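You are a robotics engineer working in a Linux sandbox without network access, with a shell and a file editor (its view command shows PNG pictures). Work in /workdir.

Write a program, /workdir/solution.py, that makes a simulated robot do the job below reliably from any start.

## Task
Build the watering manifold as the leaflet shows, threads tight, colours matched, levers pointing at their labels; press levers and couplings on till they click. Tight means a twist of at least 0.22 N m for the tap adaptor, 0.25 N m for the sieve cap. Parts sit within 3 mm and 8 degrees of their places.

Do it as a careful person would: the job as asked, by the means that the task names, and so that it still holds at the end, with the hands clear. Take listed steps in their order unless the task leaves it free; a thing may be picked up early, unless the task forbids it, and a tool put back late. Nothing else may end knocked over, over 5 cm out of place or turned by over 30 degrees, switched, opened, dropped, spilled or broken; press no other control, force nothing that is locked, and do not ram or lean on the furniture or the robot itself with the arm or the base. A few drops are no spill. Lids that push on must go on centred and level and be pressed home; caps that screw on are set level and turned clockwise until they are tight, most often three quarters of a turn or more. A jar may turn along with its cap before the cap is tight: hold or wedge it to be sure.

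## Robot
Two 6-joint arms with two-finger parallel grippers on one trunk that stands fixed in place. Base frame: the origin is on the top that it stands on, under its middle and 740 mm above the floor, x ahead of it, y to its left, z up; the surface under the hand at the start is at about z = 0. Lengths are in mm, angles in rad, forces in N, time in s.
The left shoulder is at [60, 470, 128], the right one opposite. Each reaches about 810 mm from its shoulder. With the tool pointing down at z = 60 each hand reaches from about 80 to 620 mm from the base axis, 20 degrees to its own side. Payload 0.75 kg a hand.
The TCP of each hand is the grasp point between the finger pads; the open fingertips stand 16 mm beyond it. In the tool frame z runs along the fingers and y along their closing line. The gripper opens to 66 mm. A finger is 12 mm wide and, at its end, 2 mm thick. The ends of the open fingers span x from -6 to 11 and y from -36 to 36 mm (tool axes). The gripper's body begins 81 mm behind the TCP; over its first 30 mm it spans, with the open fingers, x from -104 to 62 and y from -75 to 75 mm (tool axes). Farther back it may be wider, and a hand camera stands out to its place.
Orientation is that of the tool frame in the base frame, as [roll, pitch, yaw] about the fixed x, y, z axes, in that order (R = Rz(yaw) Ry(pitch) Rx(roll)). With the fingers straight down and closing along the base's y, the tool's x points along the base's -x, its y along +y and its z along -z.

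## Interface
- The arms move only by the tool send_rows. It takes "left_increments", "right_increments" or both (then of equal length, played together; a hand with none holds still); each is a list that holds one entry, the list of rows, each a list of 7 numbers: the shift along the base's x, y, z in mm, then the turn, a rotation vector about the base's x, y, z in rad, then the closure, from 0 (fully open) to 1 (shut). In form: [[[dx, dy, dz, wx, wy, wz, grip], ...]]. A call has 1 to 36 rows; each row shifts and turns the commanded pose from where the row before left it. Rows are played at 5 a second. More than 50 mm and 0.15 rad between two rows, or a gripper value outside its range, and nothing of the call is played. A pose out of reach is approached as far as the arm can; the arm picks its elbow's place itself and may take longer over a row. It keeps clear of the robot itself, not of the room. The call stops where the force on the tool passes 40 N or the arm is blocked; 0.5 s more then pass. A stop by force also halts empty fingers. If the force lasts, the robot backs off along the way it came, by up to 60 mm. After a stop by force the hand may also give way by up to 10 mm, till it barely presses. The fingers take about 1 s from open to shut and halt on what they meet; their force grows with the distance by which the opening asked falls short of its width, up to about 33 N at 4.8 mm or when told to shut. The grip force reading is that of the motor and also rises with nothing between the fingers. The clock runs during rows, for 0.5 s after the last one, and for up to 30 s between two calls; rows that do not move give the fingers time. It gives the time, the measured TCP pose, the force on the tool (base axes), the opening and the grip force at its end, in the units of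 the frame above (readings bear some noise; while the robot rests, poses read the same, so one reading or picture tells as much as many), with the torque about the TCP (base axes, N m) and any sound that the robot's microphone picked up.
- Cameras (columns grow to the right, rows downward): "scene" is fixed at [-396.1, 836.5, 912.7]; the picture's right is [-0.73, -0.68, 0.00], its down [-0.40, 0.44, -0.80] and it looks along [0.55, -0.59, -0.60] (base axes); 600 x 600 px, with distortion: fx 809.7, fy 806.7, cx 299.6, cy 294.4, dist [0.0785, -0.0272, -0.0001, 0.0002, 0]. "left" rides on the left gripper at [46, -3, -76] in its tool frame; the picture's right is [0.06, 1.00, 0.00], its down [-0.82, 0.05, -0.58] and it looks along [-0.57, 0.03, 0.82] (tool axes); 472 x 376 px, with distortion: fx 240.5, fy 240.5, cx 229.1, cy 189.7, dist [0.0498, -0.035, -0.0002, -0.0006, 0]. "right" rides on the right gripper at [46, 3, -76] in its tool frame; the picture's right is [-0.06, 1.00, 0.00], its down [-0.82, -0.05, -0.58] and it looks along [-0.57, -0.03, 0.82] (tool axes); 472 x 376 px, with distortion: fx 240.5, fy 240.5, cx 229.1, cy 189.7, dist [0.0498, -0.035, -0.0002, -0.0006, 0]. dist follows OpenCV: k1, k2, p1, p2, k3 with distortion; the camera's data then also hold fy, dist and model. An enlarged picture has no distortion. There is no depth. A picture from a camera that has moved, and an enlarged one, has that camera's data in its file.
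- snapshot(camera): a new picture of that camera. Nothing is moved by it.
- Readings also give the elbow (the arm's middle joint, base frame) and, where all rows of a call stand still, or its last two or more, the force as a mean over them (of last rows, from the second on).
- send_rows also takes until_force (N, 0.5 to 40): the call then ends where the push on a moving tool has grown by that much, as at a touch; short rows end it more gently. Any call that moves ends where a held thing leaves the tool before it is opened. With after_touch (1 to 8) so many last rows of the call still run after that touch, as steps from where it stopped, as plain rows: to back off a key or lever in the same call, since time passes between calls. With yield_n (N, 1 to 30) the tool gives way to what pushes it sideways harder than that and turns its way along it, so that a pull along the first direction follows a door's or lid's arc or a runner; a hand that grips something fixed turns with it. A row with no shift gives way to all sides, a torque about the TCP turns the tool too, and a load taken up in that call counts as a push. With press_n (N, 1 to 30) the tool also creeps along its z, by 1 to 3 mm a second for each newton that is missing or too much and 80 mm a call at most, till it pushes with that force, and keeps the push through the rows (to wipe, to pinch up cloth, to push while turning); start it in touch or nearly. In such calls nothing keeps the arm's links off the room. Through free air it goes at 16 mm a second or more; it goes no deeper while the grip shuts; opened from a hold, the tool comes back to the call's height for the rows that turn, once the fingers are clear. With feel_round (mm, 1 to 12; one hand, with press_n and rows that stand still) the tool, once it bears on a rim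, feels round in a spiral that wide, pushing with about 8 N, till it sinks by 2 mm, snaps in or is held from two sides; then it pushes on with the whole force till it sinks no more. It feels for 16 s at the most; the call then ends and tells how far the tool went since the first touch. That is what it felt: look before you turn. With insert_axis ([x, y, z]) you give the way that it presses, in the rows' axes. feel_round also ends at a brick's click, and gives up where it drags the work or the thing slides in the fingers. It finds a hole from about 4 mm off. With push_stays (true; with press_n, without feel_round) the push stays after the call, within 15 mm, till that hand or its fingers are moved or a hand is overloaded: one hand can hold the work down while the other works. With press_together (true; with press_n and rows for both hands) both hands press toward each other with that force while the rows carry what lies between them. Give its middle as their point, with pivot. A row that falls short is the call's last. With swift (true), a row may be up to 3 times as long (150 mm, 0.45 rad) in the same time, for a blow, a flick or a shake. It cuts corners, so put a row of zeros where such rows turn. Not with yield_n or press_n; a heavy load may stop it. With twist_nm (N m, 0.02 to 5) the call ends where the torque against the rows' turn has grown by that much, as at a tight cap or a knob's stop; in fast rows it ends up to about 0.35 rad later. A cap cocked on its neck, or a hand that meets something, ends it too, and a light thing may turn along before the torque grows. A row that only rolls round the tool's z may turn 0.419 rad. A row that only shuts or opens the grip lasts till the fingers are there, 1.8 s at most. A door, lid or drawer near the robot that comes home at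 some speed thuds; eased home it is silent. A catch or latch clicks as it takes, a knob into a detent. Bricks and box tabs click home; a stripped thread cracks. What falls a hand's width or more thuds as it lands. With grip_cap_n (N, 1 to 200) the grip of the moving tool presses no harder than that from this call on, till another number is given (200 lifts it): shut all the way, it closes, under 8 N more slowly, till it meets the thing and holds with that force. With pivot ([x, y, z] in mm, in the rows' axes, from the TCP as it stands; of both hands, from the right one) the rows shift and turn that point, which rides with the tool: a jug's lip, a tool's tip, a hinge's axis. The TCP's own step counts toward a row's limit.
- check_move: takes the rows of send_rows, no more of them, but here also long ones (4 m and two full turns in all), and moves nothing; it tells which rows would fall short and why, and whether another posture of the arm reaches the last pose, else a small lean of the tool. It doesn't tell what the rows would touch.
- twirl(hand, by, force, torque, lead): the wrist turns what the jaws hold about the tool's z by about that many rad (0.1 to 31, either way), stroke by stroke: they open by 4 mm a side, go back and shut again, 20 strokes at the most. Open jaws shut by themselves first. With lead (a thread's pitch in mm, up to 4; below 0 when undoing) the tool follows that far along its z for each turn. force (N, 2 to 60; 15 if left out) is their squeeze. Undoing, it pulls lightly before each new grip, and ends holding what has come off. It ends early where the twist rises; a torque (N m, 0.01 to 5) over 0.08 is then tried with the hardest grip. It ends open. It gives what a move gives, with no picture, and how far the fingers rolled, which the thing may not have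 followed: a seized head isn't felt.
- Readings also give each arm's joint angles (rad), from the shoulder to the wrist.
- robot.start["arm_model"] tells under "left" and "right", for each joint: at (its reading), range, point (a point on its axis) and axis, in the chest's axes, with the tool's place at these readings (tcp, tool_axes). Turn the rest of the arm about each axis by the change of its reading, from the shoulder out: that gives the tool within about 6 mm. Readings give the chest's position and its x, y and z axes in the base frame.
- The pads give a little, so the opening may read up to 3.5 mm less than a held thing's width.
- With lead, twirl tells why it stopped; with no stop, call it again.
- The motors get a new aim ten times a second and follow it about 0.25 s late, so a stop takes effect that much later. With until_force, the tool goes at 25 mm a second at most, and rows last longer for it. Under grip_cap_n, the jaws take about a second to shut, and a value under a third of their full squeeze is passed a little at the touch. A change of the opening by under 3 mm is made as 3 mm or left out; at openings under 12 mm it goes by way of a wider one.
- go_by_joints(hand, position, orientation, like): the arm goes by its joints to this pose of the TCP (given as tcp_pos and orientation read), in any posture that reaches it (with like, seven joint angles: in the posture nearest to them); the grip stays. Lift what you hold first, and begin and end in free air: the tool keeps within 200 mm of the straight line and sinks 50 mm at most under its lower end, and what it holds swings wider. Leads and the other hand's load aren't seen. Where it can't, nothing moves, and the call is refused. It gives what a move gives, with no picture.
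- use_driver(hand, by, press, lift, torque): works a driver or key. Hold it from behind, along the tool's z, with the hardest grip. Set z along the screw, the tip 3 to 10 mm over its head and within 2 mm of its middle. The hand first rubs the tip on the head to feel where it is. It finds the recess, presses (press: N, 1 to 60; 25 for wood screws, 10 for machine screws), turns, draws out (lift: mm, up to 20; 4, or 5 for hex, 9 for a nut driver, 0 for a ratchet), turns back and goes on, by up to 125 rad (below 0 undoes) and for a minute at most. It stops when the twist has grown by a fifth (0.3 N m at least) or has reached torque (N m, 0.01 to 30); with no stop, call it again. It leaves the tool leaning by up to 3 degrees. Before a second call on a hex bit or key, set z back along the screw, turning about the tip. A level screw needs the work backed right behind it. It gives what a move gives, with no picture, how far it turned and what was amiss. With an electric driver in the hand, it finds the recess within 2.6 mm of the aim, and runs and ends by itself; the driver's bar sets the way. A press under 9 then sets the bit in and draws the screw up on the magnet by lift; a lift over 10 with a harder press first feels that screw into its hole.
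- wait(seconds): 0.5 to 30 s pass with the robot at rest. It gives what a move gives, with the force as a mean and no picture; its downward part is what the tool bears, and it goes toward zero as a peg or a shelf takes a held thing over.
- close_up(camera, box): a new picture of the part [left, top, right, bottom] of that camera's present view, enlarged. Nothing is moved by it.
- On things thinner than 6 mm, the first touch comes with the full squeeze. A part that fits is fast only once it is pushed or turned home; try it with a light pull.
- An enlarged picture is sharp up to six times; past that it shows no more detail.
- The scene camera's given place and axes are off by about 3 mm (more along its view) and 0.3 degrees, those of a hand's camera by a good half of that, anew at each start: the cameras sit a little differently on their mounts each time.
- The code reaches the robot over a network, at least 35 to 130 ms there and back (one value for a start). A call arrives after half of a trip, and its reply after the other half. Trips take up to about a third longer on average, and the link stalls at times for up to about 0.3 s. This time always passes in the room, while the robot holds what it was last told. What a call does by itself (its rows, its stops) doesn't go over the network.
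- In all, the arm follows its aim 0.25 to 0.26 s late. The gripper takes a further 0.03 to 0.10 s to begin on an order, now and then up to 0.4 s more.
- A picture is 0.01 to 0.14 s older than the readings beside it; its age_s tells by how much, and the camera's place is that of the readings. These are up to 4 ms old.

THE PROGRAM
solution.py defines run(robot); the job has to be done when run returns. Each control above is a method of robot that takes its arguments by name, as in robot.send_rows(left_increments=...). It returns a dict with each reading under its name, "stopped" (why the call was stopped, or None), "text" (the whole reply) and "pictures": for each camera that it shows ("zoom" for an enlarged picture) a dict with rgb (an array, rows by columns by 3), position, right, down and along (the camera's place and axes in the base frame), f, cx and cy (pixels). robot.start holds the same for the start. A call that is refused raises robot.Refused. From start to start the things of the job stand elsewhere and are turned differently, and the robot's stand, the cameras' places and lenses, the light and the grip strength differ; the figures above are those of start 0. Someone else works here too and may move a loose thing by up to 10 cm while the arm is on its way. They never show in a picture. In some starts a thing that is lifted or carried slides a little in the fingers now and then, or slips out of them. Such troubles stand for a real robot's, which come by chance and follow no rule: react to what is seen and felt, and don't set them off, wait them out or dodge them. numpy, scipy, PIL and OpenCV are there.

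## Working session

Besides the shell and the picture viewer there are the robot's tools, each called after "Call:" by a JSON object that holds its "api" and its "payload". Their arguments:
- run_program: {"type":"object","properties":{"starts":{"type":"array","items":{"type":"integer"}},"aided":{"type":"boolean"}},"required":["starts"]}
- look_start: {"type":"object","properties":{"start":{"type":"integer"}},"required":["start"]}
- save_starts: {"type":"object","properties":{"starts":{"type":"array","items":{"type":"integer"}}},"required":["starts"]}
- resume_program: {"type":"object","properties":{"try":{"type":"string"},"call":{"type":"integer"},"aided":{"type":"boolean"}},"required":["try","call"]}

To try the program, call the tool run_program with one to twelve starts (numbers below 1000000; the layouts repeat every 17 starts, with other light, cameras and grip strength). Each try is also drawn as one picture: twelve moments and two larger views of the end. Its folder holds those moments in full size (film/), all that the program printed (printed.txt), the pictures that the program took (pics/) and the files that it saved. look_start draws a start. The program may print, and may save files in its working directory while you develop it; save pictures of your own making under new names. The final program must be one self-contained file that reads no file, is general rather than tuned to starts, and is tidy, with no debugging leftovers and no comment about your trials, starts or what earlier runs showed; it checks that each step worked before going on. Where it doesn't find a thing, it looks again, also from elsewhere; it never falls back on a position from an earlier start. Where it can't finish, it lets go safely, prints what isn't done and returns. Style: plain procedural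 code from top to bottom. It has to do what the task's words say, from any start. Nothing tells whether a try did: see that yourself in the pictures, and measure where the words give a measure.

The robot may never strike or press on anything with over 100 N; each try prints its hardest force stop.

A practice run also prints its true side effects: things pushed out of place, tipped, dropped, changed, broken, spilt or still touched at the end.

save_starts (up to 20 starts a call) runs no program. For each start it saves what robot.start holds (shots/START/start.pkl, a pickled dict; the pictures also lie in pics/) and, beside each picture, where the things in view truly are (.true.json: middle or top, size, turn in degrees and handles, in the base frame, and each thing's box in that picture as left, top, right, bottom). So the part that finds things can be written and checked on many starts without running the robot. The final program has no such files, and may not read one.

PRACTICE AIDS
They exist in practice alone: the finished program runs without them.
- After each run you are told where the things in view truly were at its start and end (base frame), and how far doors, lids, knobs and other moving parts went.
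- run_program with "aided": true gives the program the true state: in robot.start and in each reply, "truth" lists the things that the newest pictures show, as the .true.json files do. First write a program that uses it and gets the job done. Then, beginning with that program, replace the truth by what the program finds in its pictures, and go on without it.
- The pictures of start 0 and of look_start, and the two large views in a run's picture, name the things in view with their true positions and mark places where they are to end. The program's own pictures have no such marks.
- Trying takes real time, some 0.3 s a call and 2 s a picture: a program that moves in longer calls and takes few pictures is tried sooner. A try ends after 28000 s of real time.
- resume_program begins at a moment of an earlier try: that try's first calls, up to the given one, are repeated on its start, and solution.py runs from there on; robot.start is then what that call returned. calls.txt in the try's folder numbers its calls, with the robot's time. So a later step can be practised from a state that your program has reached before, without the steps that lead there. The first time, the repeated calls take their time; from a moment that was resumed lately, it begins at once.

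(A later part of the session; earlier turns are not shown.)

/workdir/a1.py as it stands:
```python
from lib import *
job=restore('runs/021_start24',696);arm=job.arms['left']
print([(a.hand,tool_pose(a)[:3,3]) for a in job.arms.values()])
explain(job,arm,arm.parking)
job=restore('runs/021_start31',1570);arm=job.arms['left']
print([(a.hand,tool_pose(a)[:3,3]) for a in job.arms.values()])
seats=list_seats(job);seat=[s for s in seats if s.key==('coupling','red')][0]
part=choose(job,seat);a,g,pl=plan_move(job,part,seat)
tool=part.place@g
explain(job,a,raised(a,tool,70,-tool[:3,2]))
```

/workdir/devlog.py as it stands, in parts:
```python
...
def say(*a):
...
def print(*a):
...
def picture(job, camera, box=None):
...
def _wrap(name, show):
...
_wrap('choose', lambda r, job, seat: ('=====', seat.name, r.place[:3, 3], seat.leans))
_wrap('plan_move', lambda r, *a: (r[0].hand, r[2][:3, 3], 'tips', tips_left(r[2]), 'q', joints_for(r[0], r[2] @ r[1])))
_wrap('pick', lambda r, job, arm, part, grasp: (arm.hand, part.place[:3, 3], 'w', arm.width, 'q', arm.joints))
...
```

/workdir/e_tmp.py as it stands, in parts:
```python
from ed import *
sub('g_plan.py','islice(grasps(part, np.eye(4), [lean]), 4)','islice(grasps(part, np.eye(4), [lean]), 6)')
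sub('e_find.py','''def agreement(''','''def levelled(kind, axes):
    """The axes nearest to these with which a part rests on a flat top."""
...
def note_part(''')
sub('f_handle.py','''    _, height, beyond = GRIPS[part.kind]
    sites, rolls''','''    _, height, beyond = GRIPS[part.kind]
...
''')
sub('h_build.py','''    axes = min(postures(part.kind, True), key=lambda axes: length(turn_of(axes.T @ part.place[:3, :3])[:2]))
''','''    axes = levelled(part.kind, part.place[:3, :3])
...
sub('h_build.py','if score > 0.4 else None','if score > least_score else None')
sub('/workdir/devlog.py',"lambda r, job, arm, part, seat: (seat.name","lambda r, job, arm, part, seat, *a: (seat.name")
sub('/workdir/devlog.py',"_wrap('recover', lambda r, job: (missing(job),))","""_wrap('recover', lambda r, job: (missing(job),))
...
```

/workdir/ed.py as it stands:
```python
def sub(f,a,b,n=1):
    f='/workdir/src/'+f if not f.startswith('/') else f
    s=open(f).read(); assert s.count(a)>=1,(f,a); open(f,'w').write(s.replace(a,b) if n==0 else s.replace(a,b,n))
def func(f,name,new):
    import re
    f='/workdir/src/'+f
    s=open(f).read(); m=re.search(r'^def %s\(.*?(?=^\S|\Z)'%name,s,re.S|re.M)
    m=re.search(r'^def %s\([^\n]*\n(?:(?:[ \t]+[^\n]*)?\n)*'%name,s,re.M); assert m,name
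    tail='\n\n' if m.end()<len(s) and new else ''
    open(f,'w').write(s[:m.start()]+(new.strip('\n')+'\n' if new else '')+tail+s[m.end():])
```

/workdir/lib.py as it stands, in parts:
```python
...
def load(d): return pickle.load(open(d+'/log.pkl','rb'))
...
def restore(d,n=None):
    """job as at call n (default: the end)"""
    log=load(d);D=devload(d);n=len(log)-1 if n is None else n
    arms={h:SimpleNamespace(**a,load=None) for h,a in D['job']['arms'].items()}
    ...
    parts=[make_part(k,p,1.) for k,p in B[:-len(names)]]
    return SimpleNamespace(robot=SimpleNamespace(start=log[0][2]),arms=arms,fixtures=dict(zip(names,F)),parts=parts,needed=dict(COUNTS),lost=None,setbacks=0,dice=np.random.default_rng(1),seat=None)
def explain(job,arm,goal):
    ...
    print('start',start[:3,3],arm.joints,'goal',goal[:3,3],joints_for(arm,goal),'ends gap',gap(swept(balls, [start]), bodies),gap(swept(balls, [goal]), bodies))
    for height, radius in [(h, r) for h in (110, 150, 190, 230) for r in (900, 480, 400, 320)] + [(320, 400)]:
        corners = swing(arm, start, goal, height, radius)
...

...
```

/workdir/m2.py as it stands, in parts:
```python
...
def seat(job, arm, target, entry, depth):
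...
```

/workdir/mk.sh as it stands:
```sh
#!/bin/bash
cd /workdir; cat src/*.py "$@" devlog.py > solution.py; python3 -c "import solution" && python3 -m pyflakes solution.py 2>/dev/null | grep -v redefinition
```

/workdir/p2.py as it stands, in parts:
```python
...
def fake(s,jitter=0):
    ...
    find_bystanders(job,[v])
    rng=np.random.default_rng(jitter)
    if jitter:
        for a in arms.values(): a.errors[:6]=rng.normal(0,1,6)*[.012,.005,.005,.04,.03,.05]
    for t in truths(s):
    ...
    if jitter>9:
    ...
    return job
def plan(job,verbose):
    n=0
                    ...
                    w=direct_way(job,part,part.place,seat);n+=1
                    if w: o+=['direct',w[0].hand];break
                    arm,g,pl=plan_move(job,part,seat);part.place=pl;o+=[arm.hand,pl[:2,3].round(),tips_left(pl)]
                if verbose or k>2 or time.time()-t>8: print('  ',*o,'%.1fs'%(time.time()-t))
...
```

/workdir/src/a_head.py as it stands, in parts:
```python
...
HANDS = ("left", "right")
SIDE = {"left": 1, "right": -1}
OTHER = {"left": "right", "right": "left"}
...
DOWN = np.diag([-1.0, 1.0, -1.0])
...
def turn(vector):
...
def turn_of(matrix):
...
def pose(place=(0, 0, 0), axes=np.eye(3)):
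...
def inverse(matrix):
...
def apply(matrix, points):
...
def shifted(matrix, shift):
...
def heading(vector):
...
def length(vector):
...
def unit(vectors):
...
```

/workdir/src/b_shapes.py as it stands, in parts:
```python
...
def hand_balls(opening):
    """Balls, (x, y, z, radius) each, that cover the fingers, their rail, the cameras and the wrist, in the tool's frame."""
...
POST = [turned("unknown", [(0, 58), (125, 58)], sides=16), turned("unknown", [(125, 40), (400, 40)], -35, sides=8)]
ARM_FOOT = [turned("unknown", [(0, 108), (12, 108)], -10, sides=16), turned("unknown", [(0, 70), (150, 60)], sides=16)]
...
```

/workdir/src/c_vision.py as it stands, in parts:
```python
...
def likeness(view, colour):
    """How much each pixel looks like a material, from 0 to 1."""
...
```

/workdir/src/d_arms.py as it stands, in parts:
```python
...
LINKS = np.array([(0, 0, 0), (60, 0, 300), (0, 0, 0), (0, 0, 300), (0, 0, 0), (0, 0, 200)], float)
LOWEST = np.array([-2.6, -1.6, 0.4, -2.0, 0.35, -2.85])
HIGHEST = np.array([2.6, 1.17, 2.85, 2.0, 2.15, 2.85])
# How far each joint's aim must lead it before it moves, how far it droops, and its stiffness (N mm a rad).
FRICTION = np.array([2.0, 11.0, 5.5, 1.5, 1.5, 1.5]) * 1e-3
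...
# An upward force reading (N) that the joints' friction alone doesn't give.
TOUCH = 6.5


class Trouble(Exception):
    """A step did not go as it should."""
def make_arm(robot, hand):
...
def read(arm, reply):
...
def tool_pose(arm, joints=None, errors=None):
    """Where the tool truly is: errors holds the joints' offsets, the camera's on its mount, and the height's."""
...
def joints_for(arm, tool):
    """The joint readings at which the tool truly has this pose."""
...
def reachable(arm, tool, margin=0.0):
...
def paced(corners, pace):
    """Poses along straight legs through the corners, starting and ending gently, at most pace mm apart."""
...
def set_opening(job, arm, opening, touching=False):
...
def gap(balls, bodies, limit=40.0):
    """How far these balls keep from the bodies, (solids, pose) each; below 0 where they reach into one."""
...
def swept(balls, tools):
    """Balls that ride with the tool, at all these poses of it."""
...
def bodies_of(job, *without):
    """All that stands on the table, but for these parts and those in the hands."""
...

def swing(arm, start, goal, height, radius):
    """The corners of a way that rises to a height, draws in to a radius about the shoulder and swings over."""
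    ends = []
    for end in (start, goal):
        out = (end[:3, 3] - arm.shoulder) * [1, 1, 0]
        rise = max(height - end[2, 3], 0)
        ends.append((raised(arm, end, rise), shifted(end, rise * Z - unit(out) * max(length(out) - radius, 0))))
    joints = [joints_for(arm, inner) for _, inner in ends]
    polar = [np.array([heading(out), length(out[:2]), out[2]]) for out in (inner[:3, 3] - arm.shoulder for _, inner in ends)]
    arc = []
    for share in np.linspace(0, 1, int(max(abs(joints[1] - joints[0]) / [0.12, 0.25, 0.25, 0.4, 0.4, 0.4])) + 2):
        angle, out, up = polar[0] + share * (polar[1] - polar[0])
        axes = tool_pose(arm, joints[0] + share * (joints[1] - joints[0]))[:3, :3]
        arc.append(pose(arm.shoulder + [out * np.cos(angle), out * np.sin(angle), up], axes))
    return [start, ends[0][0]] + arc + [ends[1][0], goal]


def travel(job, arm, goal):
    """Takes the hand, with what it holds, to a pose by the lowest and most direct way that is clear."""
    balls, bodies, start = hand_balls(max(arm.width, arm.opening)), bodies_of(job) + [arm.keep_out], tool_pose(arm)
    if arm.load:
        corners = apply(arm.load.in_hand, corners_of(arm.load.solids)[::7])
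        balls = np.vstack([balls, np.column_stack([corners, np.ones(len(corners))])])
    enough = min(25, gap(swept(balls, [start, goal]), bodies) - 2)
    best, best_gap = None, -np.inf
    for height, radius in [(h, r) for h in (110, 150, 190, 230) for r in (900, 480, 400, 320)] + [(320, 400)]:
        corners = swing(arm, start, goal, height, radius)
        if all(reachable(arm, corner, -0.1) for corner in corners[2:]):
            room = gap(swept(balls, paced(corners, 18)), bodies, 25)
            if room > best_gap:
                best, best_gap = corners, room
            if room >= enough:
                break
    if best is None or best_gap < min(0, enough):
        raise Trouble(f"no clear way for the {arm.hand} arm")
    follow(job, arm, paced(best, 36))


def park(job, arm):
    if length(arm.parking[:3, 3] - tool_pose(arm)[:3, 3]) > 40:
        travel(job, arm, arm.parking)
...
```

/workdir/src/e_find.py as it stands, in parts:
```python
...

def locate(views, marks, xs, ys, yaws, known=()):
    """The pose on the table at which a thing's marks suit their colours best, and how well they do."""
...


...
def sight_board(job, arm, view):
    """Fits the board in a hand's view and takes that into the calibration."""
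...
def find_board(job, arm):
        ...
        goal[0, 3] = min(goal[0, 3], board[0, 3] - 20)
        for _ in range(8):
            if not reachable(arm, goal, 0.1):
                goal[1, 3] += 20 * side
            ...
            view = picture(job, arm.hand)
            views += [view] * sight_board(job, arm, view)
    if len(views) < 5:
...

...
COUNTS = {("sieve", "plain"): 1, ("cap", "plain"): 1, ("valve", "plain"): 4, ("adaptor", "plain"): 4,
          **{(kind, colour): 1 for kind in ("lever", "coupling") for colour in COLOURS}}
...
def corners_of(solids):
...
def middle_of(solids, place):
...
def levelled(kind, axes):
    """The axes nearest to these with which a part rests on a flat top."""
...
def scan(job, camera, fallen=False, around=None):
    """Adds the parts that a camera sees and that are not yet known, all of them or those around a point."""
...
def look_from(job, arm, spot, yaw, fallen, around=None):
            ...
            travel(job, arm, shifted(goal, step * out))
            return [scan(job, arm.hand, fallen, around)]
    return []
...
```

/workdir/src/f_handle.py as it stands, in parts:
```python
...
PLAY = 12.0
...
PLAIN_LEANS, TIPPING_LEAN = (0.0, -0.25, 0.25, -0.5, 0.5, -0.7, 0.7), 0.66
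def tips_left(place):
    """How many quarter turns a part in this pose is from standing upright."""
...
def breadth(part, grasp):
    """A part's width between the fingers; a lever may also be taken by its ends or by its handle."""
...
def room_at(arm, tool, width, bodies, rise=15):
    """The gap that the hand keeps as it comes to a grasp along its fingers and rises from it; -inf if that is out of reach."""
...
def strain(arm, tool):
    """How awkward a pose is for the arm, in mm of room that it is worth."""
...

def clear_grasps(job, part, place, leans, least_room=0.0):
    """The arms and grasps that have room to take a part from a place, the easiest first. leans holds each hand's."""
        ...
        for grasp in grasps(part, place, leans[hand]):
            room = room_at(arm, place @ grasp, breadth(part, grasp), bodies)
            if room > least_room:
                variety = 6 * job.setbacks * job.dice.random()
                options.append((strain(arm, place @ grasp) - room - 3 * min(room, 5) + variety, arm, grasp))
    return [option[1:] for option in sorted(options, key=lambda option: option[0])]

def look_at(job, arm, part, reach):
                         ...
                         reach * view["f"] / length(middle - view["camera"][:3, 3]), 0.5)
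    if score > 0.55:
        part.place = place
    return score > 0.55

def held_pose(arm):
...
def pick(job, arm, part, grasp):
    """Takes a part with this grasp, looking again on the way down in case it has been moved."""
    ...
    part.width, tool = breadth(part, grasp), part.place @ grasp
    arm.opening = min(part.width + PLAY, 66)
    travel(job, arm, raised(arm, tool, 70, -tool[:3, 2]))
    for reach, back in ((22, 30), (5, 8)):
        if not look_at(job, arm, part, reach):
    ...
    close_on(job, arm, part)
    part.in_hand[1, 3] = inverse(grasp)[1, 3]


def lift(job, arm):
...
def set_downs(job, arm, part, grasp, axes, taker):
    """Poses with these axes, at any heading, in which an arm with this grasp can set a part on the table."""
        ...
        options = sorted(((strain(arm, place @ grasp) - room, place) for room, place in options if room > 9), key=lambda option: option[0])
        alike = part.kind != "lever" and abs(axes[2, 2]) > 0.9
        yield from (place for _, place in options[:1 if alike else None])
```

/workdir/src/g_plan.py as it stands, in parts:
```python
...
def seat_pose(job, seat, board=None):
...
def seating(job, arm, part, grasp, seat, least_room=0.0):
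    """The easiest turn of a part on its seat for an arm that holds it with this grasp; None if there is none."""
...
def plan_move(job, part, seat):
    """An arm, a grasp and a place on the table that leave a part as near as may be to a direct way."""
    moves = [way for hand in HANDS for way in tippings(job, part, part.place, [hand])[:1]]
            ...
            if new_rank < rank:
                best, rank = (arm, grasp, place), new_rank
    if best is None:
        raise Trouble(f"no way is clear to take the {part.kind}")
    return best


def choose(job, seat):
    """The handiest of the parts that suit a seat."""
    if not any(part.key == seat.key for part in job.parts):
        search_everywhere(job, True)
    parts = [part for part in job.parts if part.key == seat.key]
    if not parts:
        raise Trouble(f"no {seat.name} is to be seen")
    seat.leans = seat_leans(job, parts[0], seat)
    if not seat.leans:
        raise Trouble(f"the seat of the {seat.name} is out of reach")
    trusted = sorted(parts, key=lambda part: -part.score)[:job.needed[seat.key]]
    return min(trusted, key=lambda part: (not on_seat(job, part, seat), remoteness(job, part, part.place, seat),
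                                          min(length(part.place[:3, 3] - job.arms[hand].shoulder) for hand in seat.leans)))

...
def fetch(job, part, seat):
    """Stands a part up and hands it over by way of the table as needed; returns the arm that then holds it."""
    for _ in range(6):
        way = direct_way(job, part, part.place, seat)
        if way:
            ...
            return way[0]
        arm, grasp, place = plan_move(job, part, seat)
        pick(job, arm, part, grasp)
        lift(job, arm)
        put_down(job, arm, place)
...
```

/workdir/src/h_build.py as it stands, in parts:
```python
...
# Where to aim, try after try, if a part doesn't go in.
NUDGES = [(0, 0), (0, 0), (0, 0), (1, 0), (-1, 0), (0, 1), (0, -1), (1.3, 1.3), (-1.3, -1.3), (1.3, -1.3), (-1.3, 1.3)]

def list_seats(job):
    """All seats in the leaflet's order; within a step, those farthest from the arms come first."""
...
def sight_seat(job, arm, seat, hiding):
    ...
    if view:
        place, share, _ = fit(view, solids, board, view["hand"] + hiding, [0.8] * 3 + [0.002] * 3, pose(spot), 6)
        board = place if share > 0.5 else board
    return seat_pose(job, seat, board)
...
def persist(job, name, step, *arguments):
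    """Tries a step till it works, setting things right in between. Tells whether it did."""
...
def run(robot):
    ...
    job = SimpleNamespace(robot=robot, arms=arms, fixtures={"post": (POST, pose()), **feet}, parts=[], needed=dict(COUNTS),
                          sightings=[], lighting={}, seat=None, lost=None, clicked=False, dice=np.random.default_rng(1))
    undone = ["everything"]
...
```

```bash
cd /workdir && cp -r src src_021 && python3 - <<'EOF'
from ed import *
# reach
sub('d_arms.py','''LOWEST = np.array([-2.6, -1.6, 0.4, -2.0, 0.35, -2.85])
HIGHEST = np.array([2.6, 1.17, 2.85, 2.0, 2.15, 2.85])
''','''# The joints' ranges for working, and how far beyond these they may go in passing.
LOWEST = np.array([-2.6, -1.6, 0.5, -2.0, 0.35, -2.85])
HIGHEST = np.array([2.6, 1.17, 2.85, 2.0, 2.15, 2.85])
SPARE = np.array([0.1, 0.02, 0.1, 0.3, 0.02, 0.15])
''')
func('d_arms.py','raised','''
def within_reach(arm, tool):
    """This pose or, where the arm can't pass through it, the least lean about the tool's tip at which it can; else None."""
    axis = unit(np.cross(tool[:3, 2], tool[:3, 3] - arm.shoulder))
    leant = (pose(tool[:3, 3], turn(axis * lean) @ tool[:3, :3]) for lean in sorted(np.arange(-20, 21) / 40, key=abs))
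    return next((near for near in leant if reachable(arm, near, -SPARE)), None)


def raised(arm, tool, height, way=Z):
    """The pose that lies this far along a way from the tool's, or as far as the arm's reach allows."""
    poses = (within_reach(arm, shifted(tool, way * step)) for step in np.arange(height, 0, -5))
    return next((up for up in poses if up is not None), tool)
''')
func('d_arms.py','swing','''
def swing(arm, start, goal, height, radius):
    """The corners of a way that rises to a height, draws in to a radius about the shoulder and swings over; or None."""
    tops = [raised(arm, end, max(height - end[2, 3], 0)) for end in (start, goal)]
    joints = [joints_for(arm, top) for top in tops]
    polar = [np.array([heading(out), min(length(out[:2]), radius), max(out[2], height - arm.shoulder[2])])
             for out in (top[:3, 3] - arm.shoulder for top in tops)]
    spots = [arm.shoulder + [out * np.cos(angle), out * np.sin(angle), up] for angle, out, up in polar]
    inner = [within_reach(arm, pose(spot, top[:3, :3])) for spot, top in zip(spots, tops)]
    if any(corner is None for corner in inner):
        return None
    joints, arc = [joints_for(arm, corner) for corner in inner], []
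    for share in np.linspace(0, 1, int(max(abs(joints[1] - joints[0]) / [0.12, 0.25, 0.25, 0.4, 0.4, 0.4])) + 2):
        angle, out, up = polar[0] + share * (polar[1] - polar[0])
        axes = tool_pose(arm, joints[0] + share * (joints[1] - joints[0]))[:3, :3]
        arc.append(within_reach(arm, pose(arm.shoulder + [out * np.cos(angle), out * np.sin(angle), up], axes)))
    return None if any(corner is None for corner in arc) else [start, tops[0], *arc, tops[1], goal]
'''.replace("    joints = [joints_for(arm, top) for top in tops]\n",""))
sub('d_arms.py','''        if all(reachable(arm, corner, -0.1) for corner in corners[2:]):
''','''        if corners:
''')
# seat sighting
sub('h_build.py','''[0.8] * 3 + [0.002] * 3, pose(spot), 6)
        board = place if share > 0.5 else board''','''[2, 2, 1] + [0.002] * 3, pose(spot), 16)
        board = place if share > 0.35 else board''')
sub('h_build.py','''NUDGES = [(0, 0), (0, 0), (0, 0), (1, 0), (-1, 0), (0, 1), (0, -1), (1.3, 1.3), (-1.3, -1.3), (1.3, -1.3), (-1.3, 1.3)]''',
'''NUDGES = [(0, 0), (0, 0), (1, 0), (-1, 0), (0, 1), (0, -1), (0, 0), (2, 0), (-2, 0),
          (1.3, 1.3), (-1.3, -1.3), (1.3, -1.3), (-1.3, 1.3)]''')
sub('f_handle.py','''    if score > 0.55:
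        part.place = place
    return score > 0.55''','''    if score > 0.47:
        part.place = place
    return score > 0.47''')
# memory
sub('e_find.py','''def locate(views''','''def thinned(view):
    """A view with no more in it than it takes to look for the large things."""
    maps = {colour: likeness(view, colour) for colour in ("white", "green", "clay")}
    return {"maps": maps, **{name: view[name] for name in ("camera", "f", "centre", "size", "hand")}}


def locate(views''')
sub('e_find.py','views += [view] * sight_board(job, arm, view)','views += [thinned(view)] * sight_board(job, arm, view)')
sub('e_find.py','return [scan(job, arm.hand, fallen, around)]','return [thinned(scan(job, arm.hand, fallen, around))]')
# shunned grasps
sub('f_handle.py','''            room = room_at(arm, place @ grasp, breadth(part, grasp), bodies)
            if room > least_room:
                variety = 6 * job.setbacks * job.dice.random()
                options.append((strain(arm, place @ grasp) - room - 3 * min(room, 5) + variety, arm, grasp))
''','''            tool = place @ grasp
            room = room_at(arm, tool, breadth(part, grasp), bodies)
            if room > least_room and not any(taker is arm and alike(tool, failed) for taker, failed in job.failed_grasps):
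                variety = 4 * job.setbacks * job.dice.random()
                options.append((strain(arm, tool) - room - 3 * min(room, 5) + variety, arm, grasp))
''')
sub('f_handle.py','''def clear_grasps(''','''def alike(first, second):
    return length((first - second)[:3, 3]) < 12 and length(turn_of(inverse(first) @ second)) < 0.35


def clear_grasps(''')
sub('f_handle.py','''        alike = part.kind != "lever" and abs(axes[2, 2]) > 0.9
        yield from (place for _, place in options[:1 if alike else None])''','''        round_on_top = part.kind != "lever" and abs(axes[2, 2]) > 0.9
        yield from (place for _, place in options[:1 if round_on_top else None])''')
sub('f_handle.py','''    arm.opening = min(part.width + PLAY, 66)
    travel(''','''    arm.opening = min(part.width + PLAY, 66)
    job.failed_grasps.append((arm, tool))
    travel(''')
sub('f_handle.py','''    part.in_hand[1, 3] = inverse(grasp)[1, 3]
''','''    part.in_hand[1, 3] = inverse(grasp)[1, 3]
    job.failed_grasps.pop()
''')
sub('h_build.py','lost=None, clicked=False,','lost=None, clicked=False, failed_grasps=[],\n                         ')
sub('g_plan.py','''    if best is None:
        raise Trouble(f"no way is clear to take the {part.kind}")
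    return best
''','''    return best


def plan_clearing(job, part):
    """A loose neighbour of a part that is hemmed in, with an arm, a grasp and a place to set it out of the way."""
    middle = middle_of(part.solids, part.place)
    distances = [length(middle_of(other.solids, other.place) - middle) for other in job.parts]
    for other in (job.parts[number] for number in np.argsort(distances)[1:] if distances[number] < 110):
        axes = levelled(other.kind, other.place[:3, :3])
        for arm, grasp in clear_grasps(job, other, other.place, dict.fromkeys(HANDS, PLAIN_LEANS))[:3]:
            for place in set_downs(job, arm, other, grasp, axes, arm):
                if length(place[:3, 3] - middle) > 140:
                    return other, arm, grasp, place
    job.failed_grasps.clear()
    raise Trouble(f"no way is clear to take the {part.kind}")
''')
sub('g_plan.py','''    """An arm, a grasp and a place on the table that leave a part as near as may be to a direct way."""''','''    """A part with an arm, a grasp and a place on the table that leave it as near as may be to a direct way; or None."""''')
sub('g_plan.py','best, rank = (arm, grasp, place), new_rank','best, rank = (part, arm, grasp, place), new_rank')
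sub('g_plan.py','''    for _ in range(6):
        way''','''    for _ in range(8):
        way''')
sub('g_plan.py','''        arm, grasp, place = plan_move(job, part, seat)
        pick(job, arm, part, grasp)
''','''        moved, arm, grasp, place = plan_move(job, part, seat) or plan_clearing(job, part)
        pick(job, arm, moved, grasp)
''')
sub('/workdir/devlog.py',"""_wrap('plan_move', lambda r, *a: (r[0].hand, r[2][:3, 3], 'tips', tips_left(r[2]), 'q', joints_for(r[0], r[2] @ r[1])))""",
"""for _n in ('plan_move', 'plan_clearing'): _wrap(_n, lambda r, *a: (r[0].key, r[1].hand, r[3][:3, 3], 'tips', tips_left(r[3]), 'q', joints_for(r[1], r[3] @ r[2])) if r else ('none',))""")
sub('/workdir/lib.py',"lost=None,setbacks=0,","lost=None,failed_grasps=[],setbacks=0,")
sub('/workdir/p2.py',"lost=None,setbacks=0,","lost=None,failed_grasps=[],setbacks=0,")
EOF
cat > p2.new <<'EOF'
def fly(job,arm,goal,tag):
    """offline travel: checks the path and teleports"""
    global NT
    path=[]
    lib.follow=lambda job,arm,p,*a:path.extend(p)
    try: travel(job,arm,goal)
    except Trouble as e: print('   TRAVEL FAIL',tag,arm.hand,tool_pose(arm)[:3,3].round(),goal[:3,3].round())
    if path:
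        J=np.array([joints_for(arm,t) for t in path]);J0=np.vstack([arm.joints,J])
        if J[:,4].max()>2.19 or J[:,1].max()>1.21 or J[:,2].min()<.3 or abs(J[:,5]).max()>3.03 or abs(np.diff(J0,axis=0)).max()>.5: print('   LIMIT',tag,J.min(0).round(2),J.max(0).round(2),abs(np.diff(J0,axis=0)).max(0).round(2))
    arm.joints=joints_for(arm,goal)
def carry(job,arm,part,g,place,height,tag):
    o=job.arms[OTHER[arm.hand]]
    if length(o.parking[:3,3]-tool_pose(o)[:3,3])>40: fly(job,o,o.parking,tag+' park')
    tool=part.place@g;arm.width=arm.opening=min(breadth(part,g)+PLAY,66)
    fly(job,arm,raised(arm,tool,70,-tool[:3,2]),tag+' pick')
    arm.load=part;part.in_hand=inverse(g);arm.width=breadth(part,g);arm.opening=0;arm.joints=joints_for(arm,raised(arm,tool,30))
    fly(job,arm,raised(arm,place@g,height),tag+' carry')
    arm.load=None;part.place=place;tool=place@g;arm.width=arm.opening=min(breadth(part,g)+PLAY,66);arm.joints=joints_for(arm,raised(arm,tool,45,-tool[:3,2]))
EOF
python3 - <<'EOF'
s=open('/workdir/p2.py').read()
s=s.replace("def plan(job,verbose):",open('/workdir/p2.new').read()+"def plan(job,verbose):")
s=s.replace("if w: o+=['direct',w[0].hand];break","if w: o+=['direct',w[0].hand];carry(job,w[0],part,w[1],seat_pose(job,seat)@seating(job,w[0],part,w[1],seat),seat.entry-seat.home+35,seat.name);break")
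s=s.replace("arm,g,pl=plan_move(job,part,seat);part.place=pl;","mv,arm,g,pl=plan_move(job,part,seat) or plan_clearing(job,part);carry(job,arm,mv,g,pl,35,seat.name);")
s=s.replace("    rng=np.random.default_rng(jitter)\n","    rng=np.random.default_rng(jitter)\n    for a in arms.values(): a.joints=joints_for(a,a.parking)\n")
open('/workdir/p2.py','w').write(s)
EOF
rm p2.new; ./mk.sh; export OMP_NUM_THREADS=1; sed -i 's/for height, radius in \[(h, r)/for height, radius in [(h, r)/; s/        bad=\[(i,joints_for.*/        if not corners: print(height,radius,None);continue\n        bad=[]/' lib.py; sed -i 's/a,g,pl=plan_move/_,a,g,pl=plan_move/' a1.py; python3 a1.py | head -50; time (python3 p2.py 1 0 1 2 3 4 5 6 7 8 > v/o1.txt & python3 p2.py 1 9 10 11 12 13 14 15 16 > v/o2.txt; wait); cat v/o1.txt v/o2.txt | cut -c1-200
```

```text
[('left', array([308.997, -37.603,  89.037])), ('right', array([ 305.356, -469.685,  282.643]))]
start [308.997 -37.603  89.037] [-1.14   1.062  0.291  0.06   1.882  1.871] goal [310.  469.9 280. ] [-0.019 -0.346  1.755  0.04   1.734 -0.019] ends gap 1.2242238416762248 40.0
110 900 15 1.3 []
110 480 15 -1.9 []
110 400 15 -1.7 []
110 320 15 -1.8 []
150 900 15 1.2 []
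150 480 15 1.2 []
150 400 15 1.2 []
150 320 15 1.2 []
190 900 15 1.2 []
190 480 15 1.2 []
190 400 15 1.2 []
190 320 15 1.2 []
230 900 15 1.2 []
230 480 15 1.2 []
230 400 15 1.2 []
230 320 15 1.2 []
320 400 15 1.3 []
[('left', array([352.115, 140.959, 177.32 ])), ('right', array([ 303.182, -471.375,  284.904]))]
start [352.115 140.959 177.32 ] [-0.835  0.274  1.367 -0.033  1.479 -0.775] goal [163.121 -96.34   76.765] [-1.596  1.077  0.448  0.655  1.746  0.886] ends gap 28.71639989732239 19.51509419234356
110 900 12 16.3 []
110 480 12 -20.0 []
110 400 13 -36.5 []
110 320 13 -35.7 []
150 900 12 18.2 []
150 480 12 -27.6 []
150 400 13 -36.1 []
150 320 13 -35.7 []
190 900 12 18.2 []
190 480 12 -31.8 []
190 400 13 -36.9 []
190 320 13 -37.1 []
230 900 12 17.0 []
230 480 12 -37.2 []
230 400 13 -35.9 []
230 320 14 -35.9 []
320 400 13 -26.5 []
0 [353. -82.   0.] [('cap', 'plain'), ('lever', 'orange')]
   picks 25 8s
1 [356. -88.   0.] [('cap', 'plain'), ('lever', 'orange')]
   picks 23 7s
2 [ 299. -160.    0.] [('cap', 'plain'), ('lever', 'orange')]
   picks 26 9s
3 [ 311. -133.    0.] [('cap', 'plain'), ('lever', 'blue')]
   picks 24 7s
4 [ 308. -136.    0.] [('cap', 'plain'), ('lever', 'orange')]
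   picks 27 9s
5 [359.   8.   0.] [('sieve', 'plain'), ('cap', 'plain')]
   picks 24 7s
6 [353.  62.   0.] [('cap', 'plain'), ('coupling', 'red')]
   picks 23 7s
7 [314.  59.   0.] [('cap', 'plain'), ('lever', 'orange')]
   picks 23 9s
8 [353.   8.   0.] [('cap', 'plain'), ('coupling', 'red')]
   picks 23 7s
9 [362. -97.   0.] [('cap', 'plain'), ('lever', 'orange')]
   picks 27 9s
10 [359. -37.   0.] [('cap', 'plain'), ('coupling', 'blue')]
   picks 21 6s
11 [356.   5.   0.] [('cap', 'plain'), ('lever', 'orange')]
   picks 26 8s
12 [356.   8.   0.] [('cap', 'plain'), ('lever', 'red')]
   picks 24 8s
13 [362.   2.   0.] [('cap', 'plain'), ('lever', 'orange')]
   picks 24 7s
14 [356.  98.   0.] [('cap', 'plain'), ('lever', 'orange')]
   picks 23 8s
15 [305.  11.   0.] [('cap', 'plain'), ('adaptor', 'plain')]
   picks 23 9s
16 [302. -22.   0.] [('cap', 'plain'), ('lever', 'orange')]
   picks 23 9s
real	1m13.476s
user	2m9.522s
sys	0m0.985s
```

```bash
cd /workdir && python3 - <<'EOF'
from ed import *
func('d_arms.py','travel','''
def travel(job, arm, goal):
    """Takes the hand, with what it holds, to a pose by the lowest and most direct way that is clear."""
    balls, bodies, start = hand_balls(max(arm.width, arm.opening)), bodies_of(job) + [arm.keep_out], tool_pose(arm)
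    if arm.load:
        corners = apply(arm.load.in_hand, corners_of(arm.load.solids)[::7])
        balls = np.vstack([balls, np.column_stack([corners, np.ones(len(corners))])])
    at_ends = gap(swept(balls, [start, goal]), bodies) - 2
    best, best_room = None, -np.inf
    for height, radius in [(h, r) for h in (110, 150, 190, 230) for r in (900, 480, 400, 320)] + [(320, 400)]:
        corners = swing(arm, start, goal, height, radius)
        if corners and best_room < BERTH:
            way = paced(corners, 18)
            from_ends = cdist([tool[:3, 3] for tool in way], [start[:3, 3], goal[:3, 3]]).min(1)
            passing = swept(balls, way)
            passing[:, 3] -= np.repeat(np.maximum(BERTH - at_ends - 0.2 * from_ends, 0), len(balls))
            room = gap(passing, bodies, BERTH)
            if room > best_room:
                best, best_room = corners, room
    if best is None or gap(swept(balls, paced(best, 18)), bodies, 0) < min(at_ends, 0):
        raise Trouble(f"no clear way for the {arm.hand} arm")
    follow(job, arm, paced(best, 36))
'''.replace('''        corners = swing(arm, start, goal, height, radius)
        if corners and best_room < BERTH:
''','''        corners = best_room < BERTH and swing(arm, start, goal, height, radius)
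        if corners:
'''))
sub('d_arms.py','''TOUCH = 6.5
''','''TOUCH = 6.5
# How far a travelling hand keeps from things, except near a tight start or goal.
BERTH = 25.0
''')
EOF
cat > m7.py <<'EOF'


# DEV: drops held parts on purpose, to practise finding them again
_T = SimpleNamespace(rng=None, cut=None, drops=0, last=-99)
_follow0 = follow
def follow(job, arm, path, touching=False):
    if arm.load and len(path) > 8 and job.setbacks < 2 and _T.rng.random() < _T.p[arm.load.kind]:
        cut = int(len(path) * _T.rng.uniform(0.15, 1.0))
        robot = job.robot
        def send_rows(**k):
            rows = list(k.values())[0][0]
            if len(rows) < 36:
                for row in range(max(len(rows) - 2, 0), len(rows)): rows[row] = rows[row][:6] + [1 - (arm.load.width + 14) / 66 if arm.load.width < 50 else 0.0]
            return robot.send_rows(**k)
        job.robot = SimpleNamespace(send_rows=send_rows)
        try: _follow0(job, arm, path[:cut + 1], touching)
        finally: job.robot = robot
        set_opening(job, arm, 66)
        say('DROP', arm.load.key, 'from', held_pose(arm)[:3, 3], 'board', (inverse(job.fixtures['board'][1]) @ held_pose(arm))[:3, 3])
        set_opening(job, arm, 0)
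        raise Trouble('dropped')
    _follow0(job, arm, path, touching)
def _probe(robot):
    arms = {hand: make_arm(robot, hand) for hand in HANDS}; res = []
    def rows_to(a, b, g): return np.append(b[:3, 3] - a[:3, 3], turn_of(b[:3, :3] @ a[:3, :3].T)).tolist() + [g]
    for hand, arm in arms.items():
        for az in (-2.2, -1.2, -0.7, -0.3, 0.3, 0.7, 1.2):
            az *= SIDE[hand]
            arm.aim = pose(arm.shoulder * [1, 1, 0] + turn(Z * az) @ (240 * X) + 200 * Z, turn(Z * az) @ DOWN)
            try: robot.go_by_joints(hand=hand, position=arm.aim[:3, 3].tolist(), orientation=Rotation.from_matrix(arm.aim[:3, :3]).as_euler('xyz').tolist())
            except robot.Refused: continue
            for z in (25, 55):
                for yaw in np.arange(-4, 5) * 0.35:
                    P = [pose(arm.shoulder * [1, 1, 0] + turn(Z * az) @ (r * X) + z * Z, turn(Z * (az + yaw)) @ DOWN) for r in np.arange(235, 95, -4)]
                    r = robot.r.check_move(**{hand + '_increments': [[rows_to(a, b, 0.25) for a, b in zip([arm.aim] + P, P)]]})
                    res.append(((hand, az, z, yaw), r['text']))
    _pk.dump(res, open('exp.pkl', 'wb'))
def main(robot):
    if abs(robot.start['left_tcp_pos'][1] - 102) < 0.2 and abs(robot.start['left_tcp_pos'][0] - 337.4) < 0.2: return _probe(robot)
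    _T.rng = np.random.default_rng(int(abs(robot.start['left_tcp_pos'][0]) * 10))
    _T.p = dict(sieve=0.7, cap=0.7, valve=0.3, adaptor=0.3, lever=0.4, coupling=0.25)
    arms = {hand: make_arm(robot, hand) for hand in HANDS}
    feet = {hand: (ARM_FOOT, pose(arm.shoulder * [1, 1, 0])) for hand, arm in arms.items()}
    job = SimpleNamespace(robot=robot, arms=arms, fixtures={"post": (POST, pose()), **feet}, parts=[], needed=dict(COUNTS),
                          sightings=[], lighting={}, seat=None, lost=None, clicked=False, failed_grasps=[], dice=np.random.default_rng(1))
    undone = []
    if persist(job, "looking round", prepare):
        for seat in list_seats(job):
            if any(u.spot[1] == seat.spot[1] and u.key[0] == 'adaptor' and seat.key[0] == 'coupling' for u in undone): continue
            if not persist(job, seat.name, install, seat):
                undone.append(seat); say('GIVE UP', seat.name); picture(job, 'scene')
                persist(job, "taking the hands away", finish); job.needed[seat.key] -= 1
    persist(job, "taking the hands away", finish)
    print("Not done: " + ", ".join(u.name for u in undone) if undone else "The manifold is built.")
EOF
./mk.sh m7.py; export OMP_NUM_THREADS=1;  time (python3 p2.py 12 0 1 2 3 4 5 6 7 8 > v/o1.txt & python3 p2.py 12 9 10 11 12 13 14 15 16 > v/o2.txt; wait); cat v/o1.txt v/o2.txt | cut -c1-200 | grep -v "cap', 'plain"
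```

```text
   picks 24 8s
   picks 24 8s
   picks 28 10s
   picks 23 8s
   picks 28 12s
   picks 26 9s
   picks 22 7s
   picks 23 9s
   picks 24 7s
   picks 26 10s
   picks 23 8s
   picks 26 8s
   picks 24 8s
   picks 25 8s
   picks 23 9s
   picks 23 10s
   picks 24 10s
real	1m21.607s
user	2m22.513s
sys	0m0.978s
```

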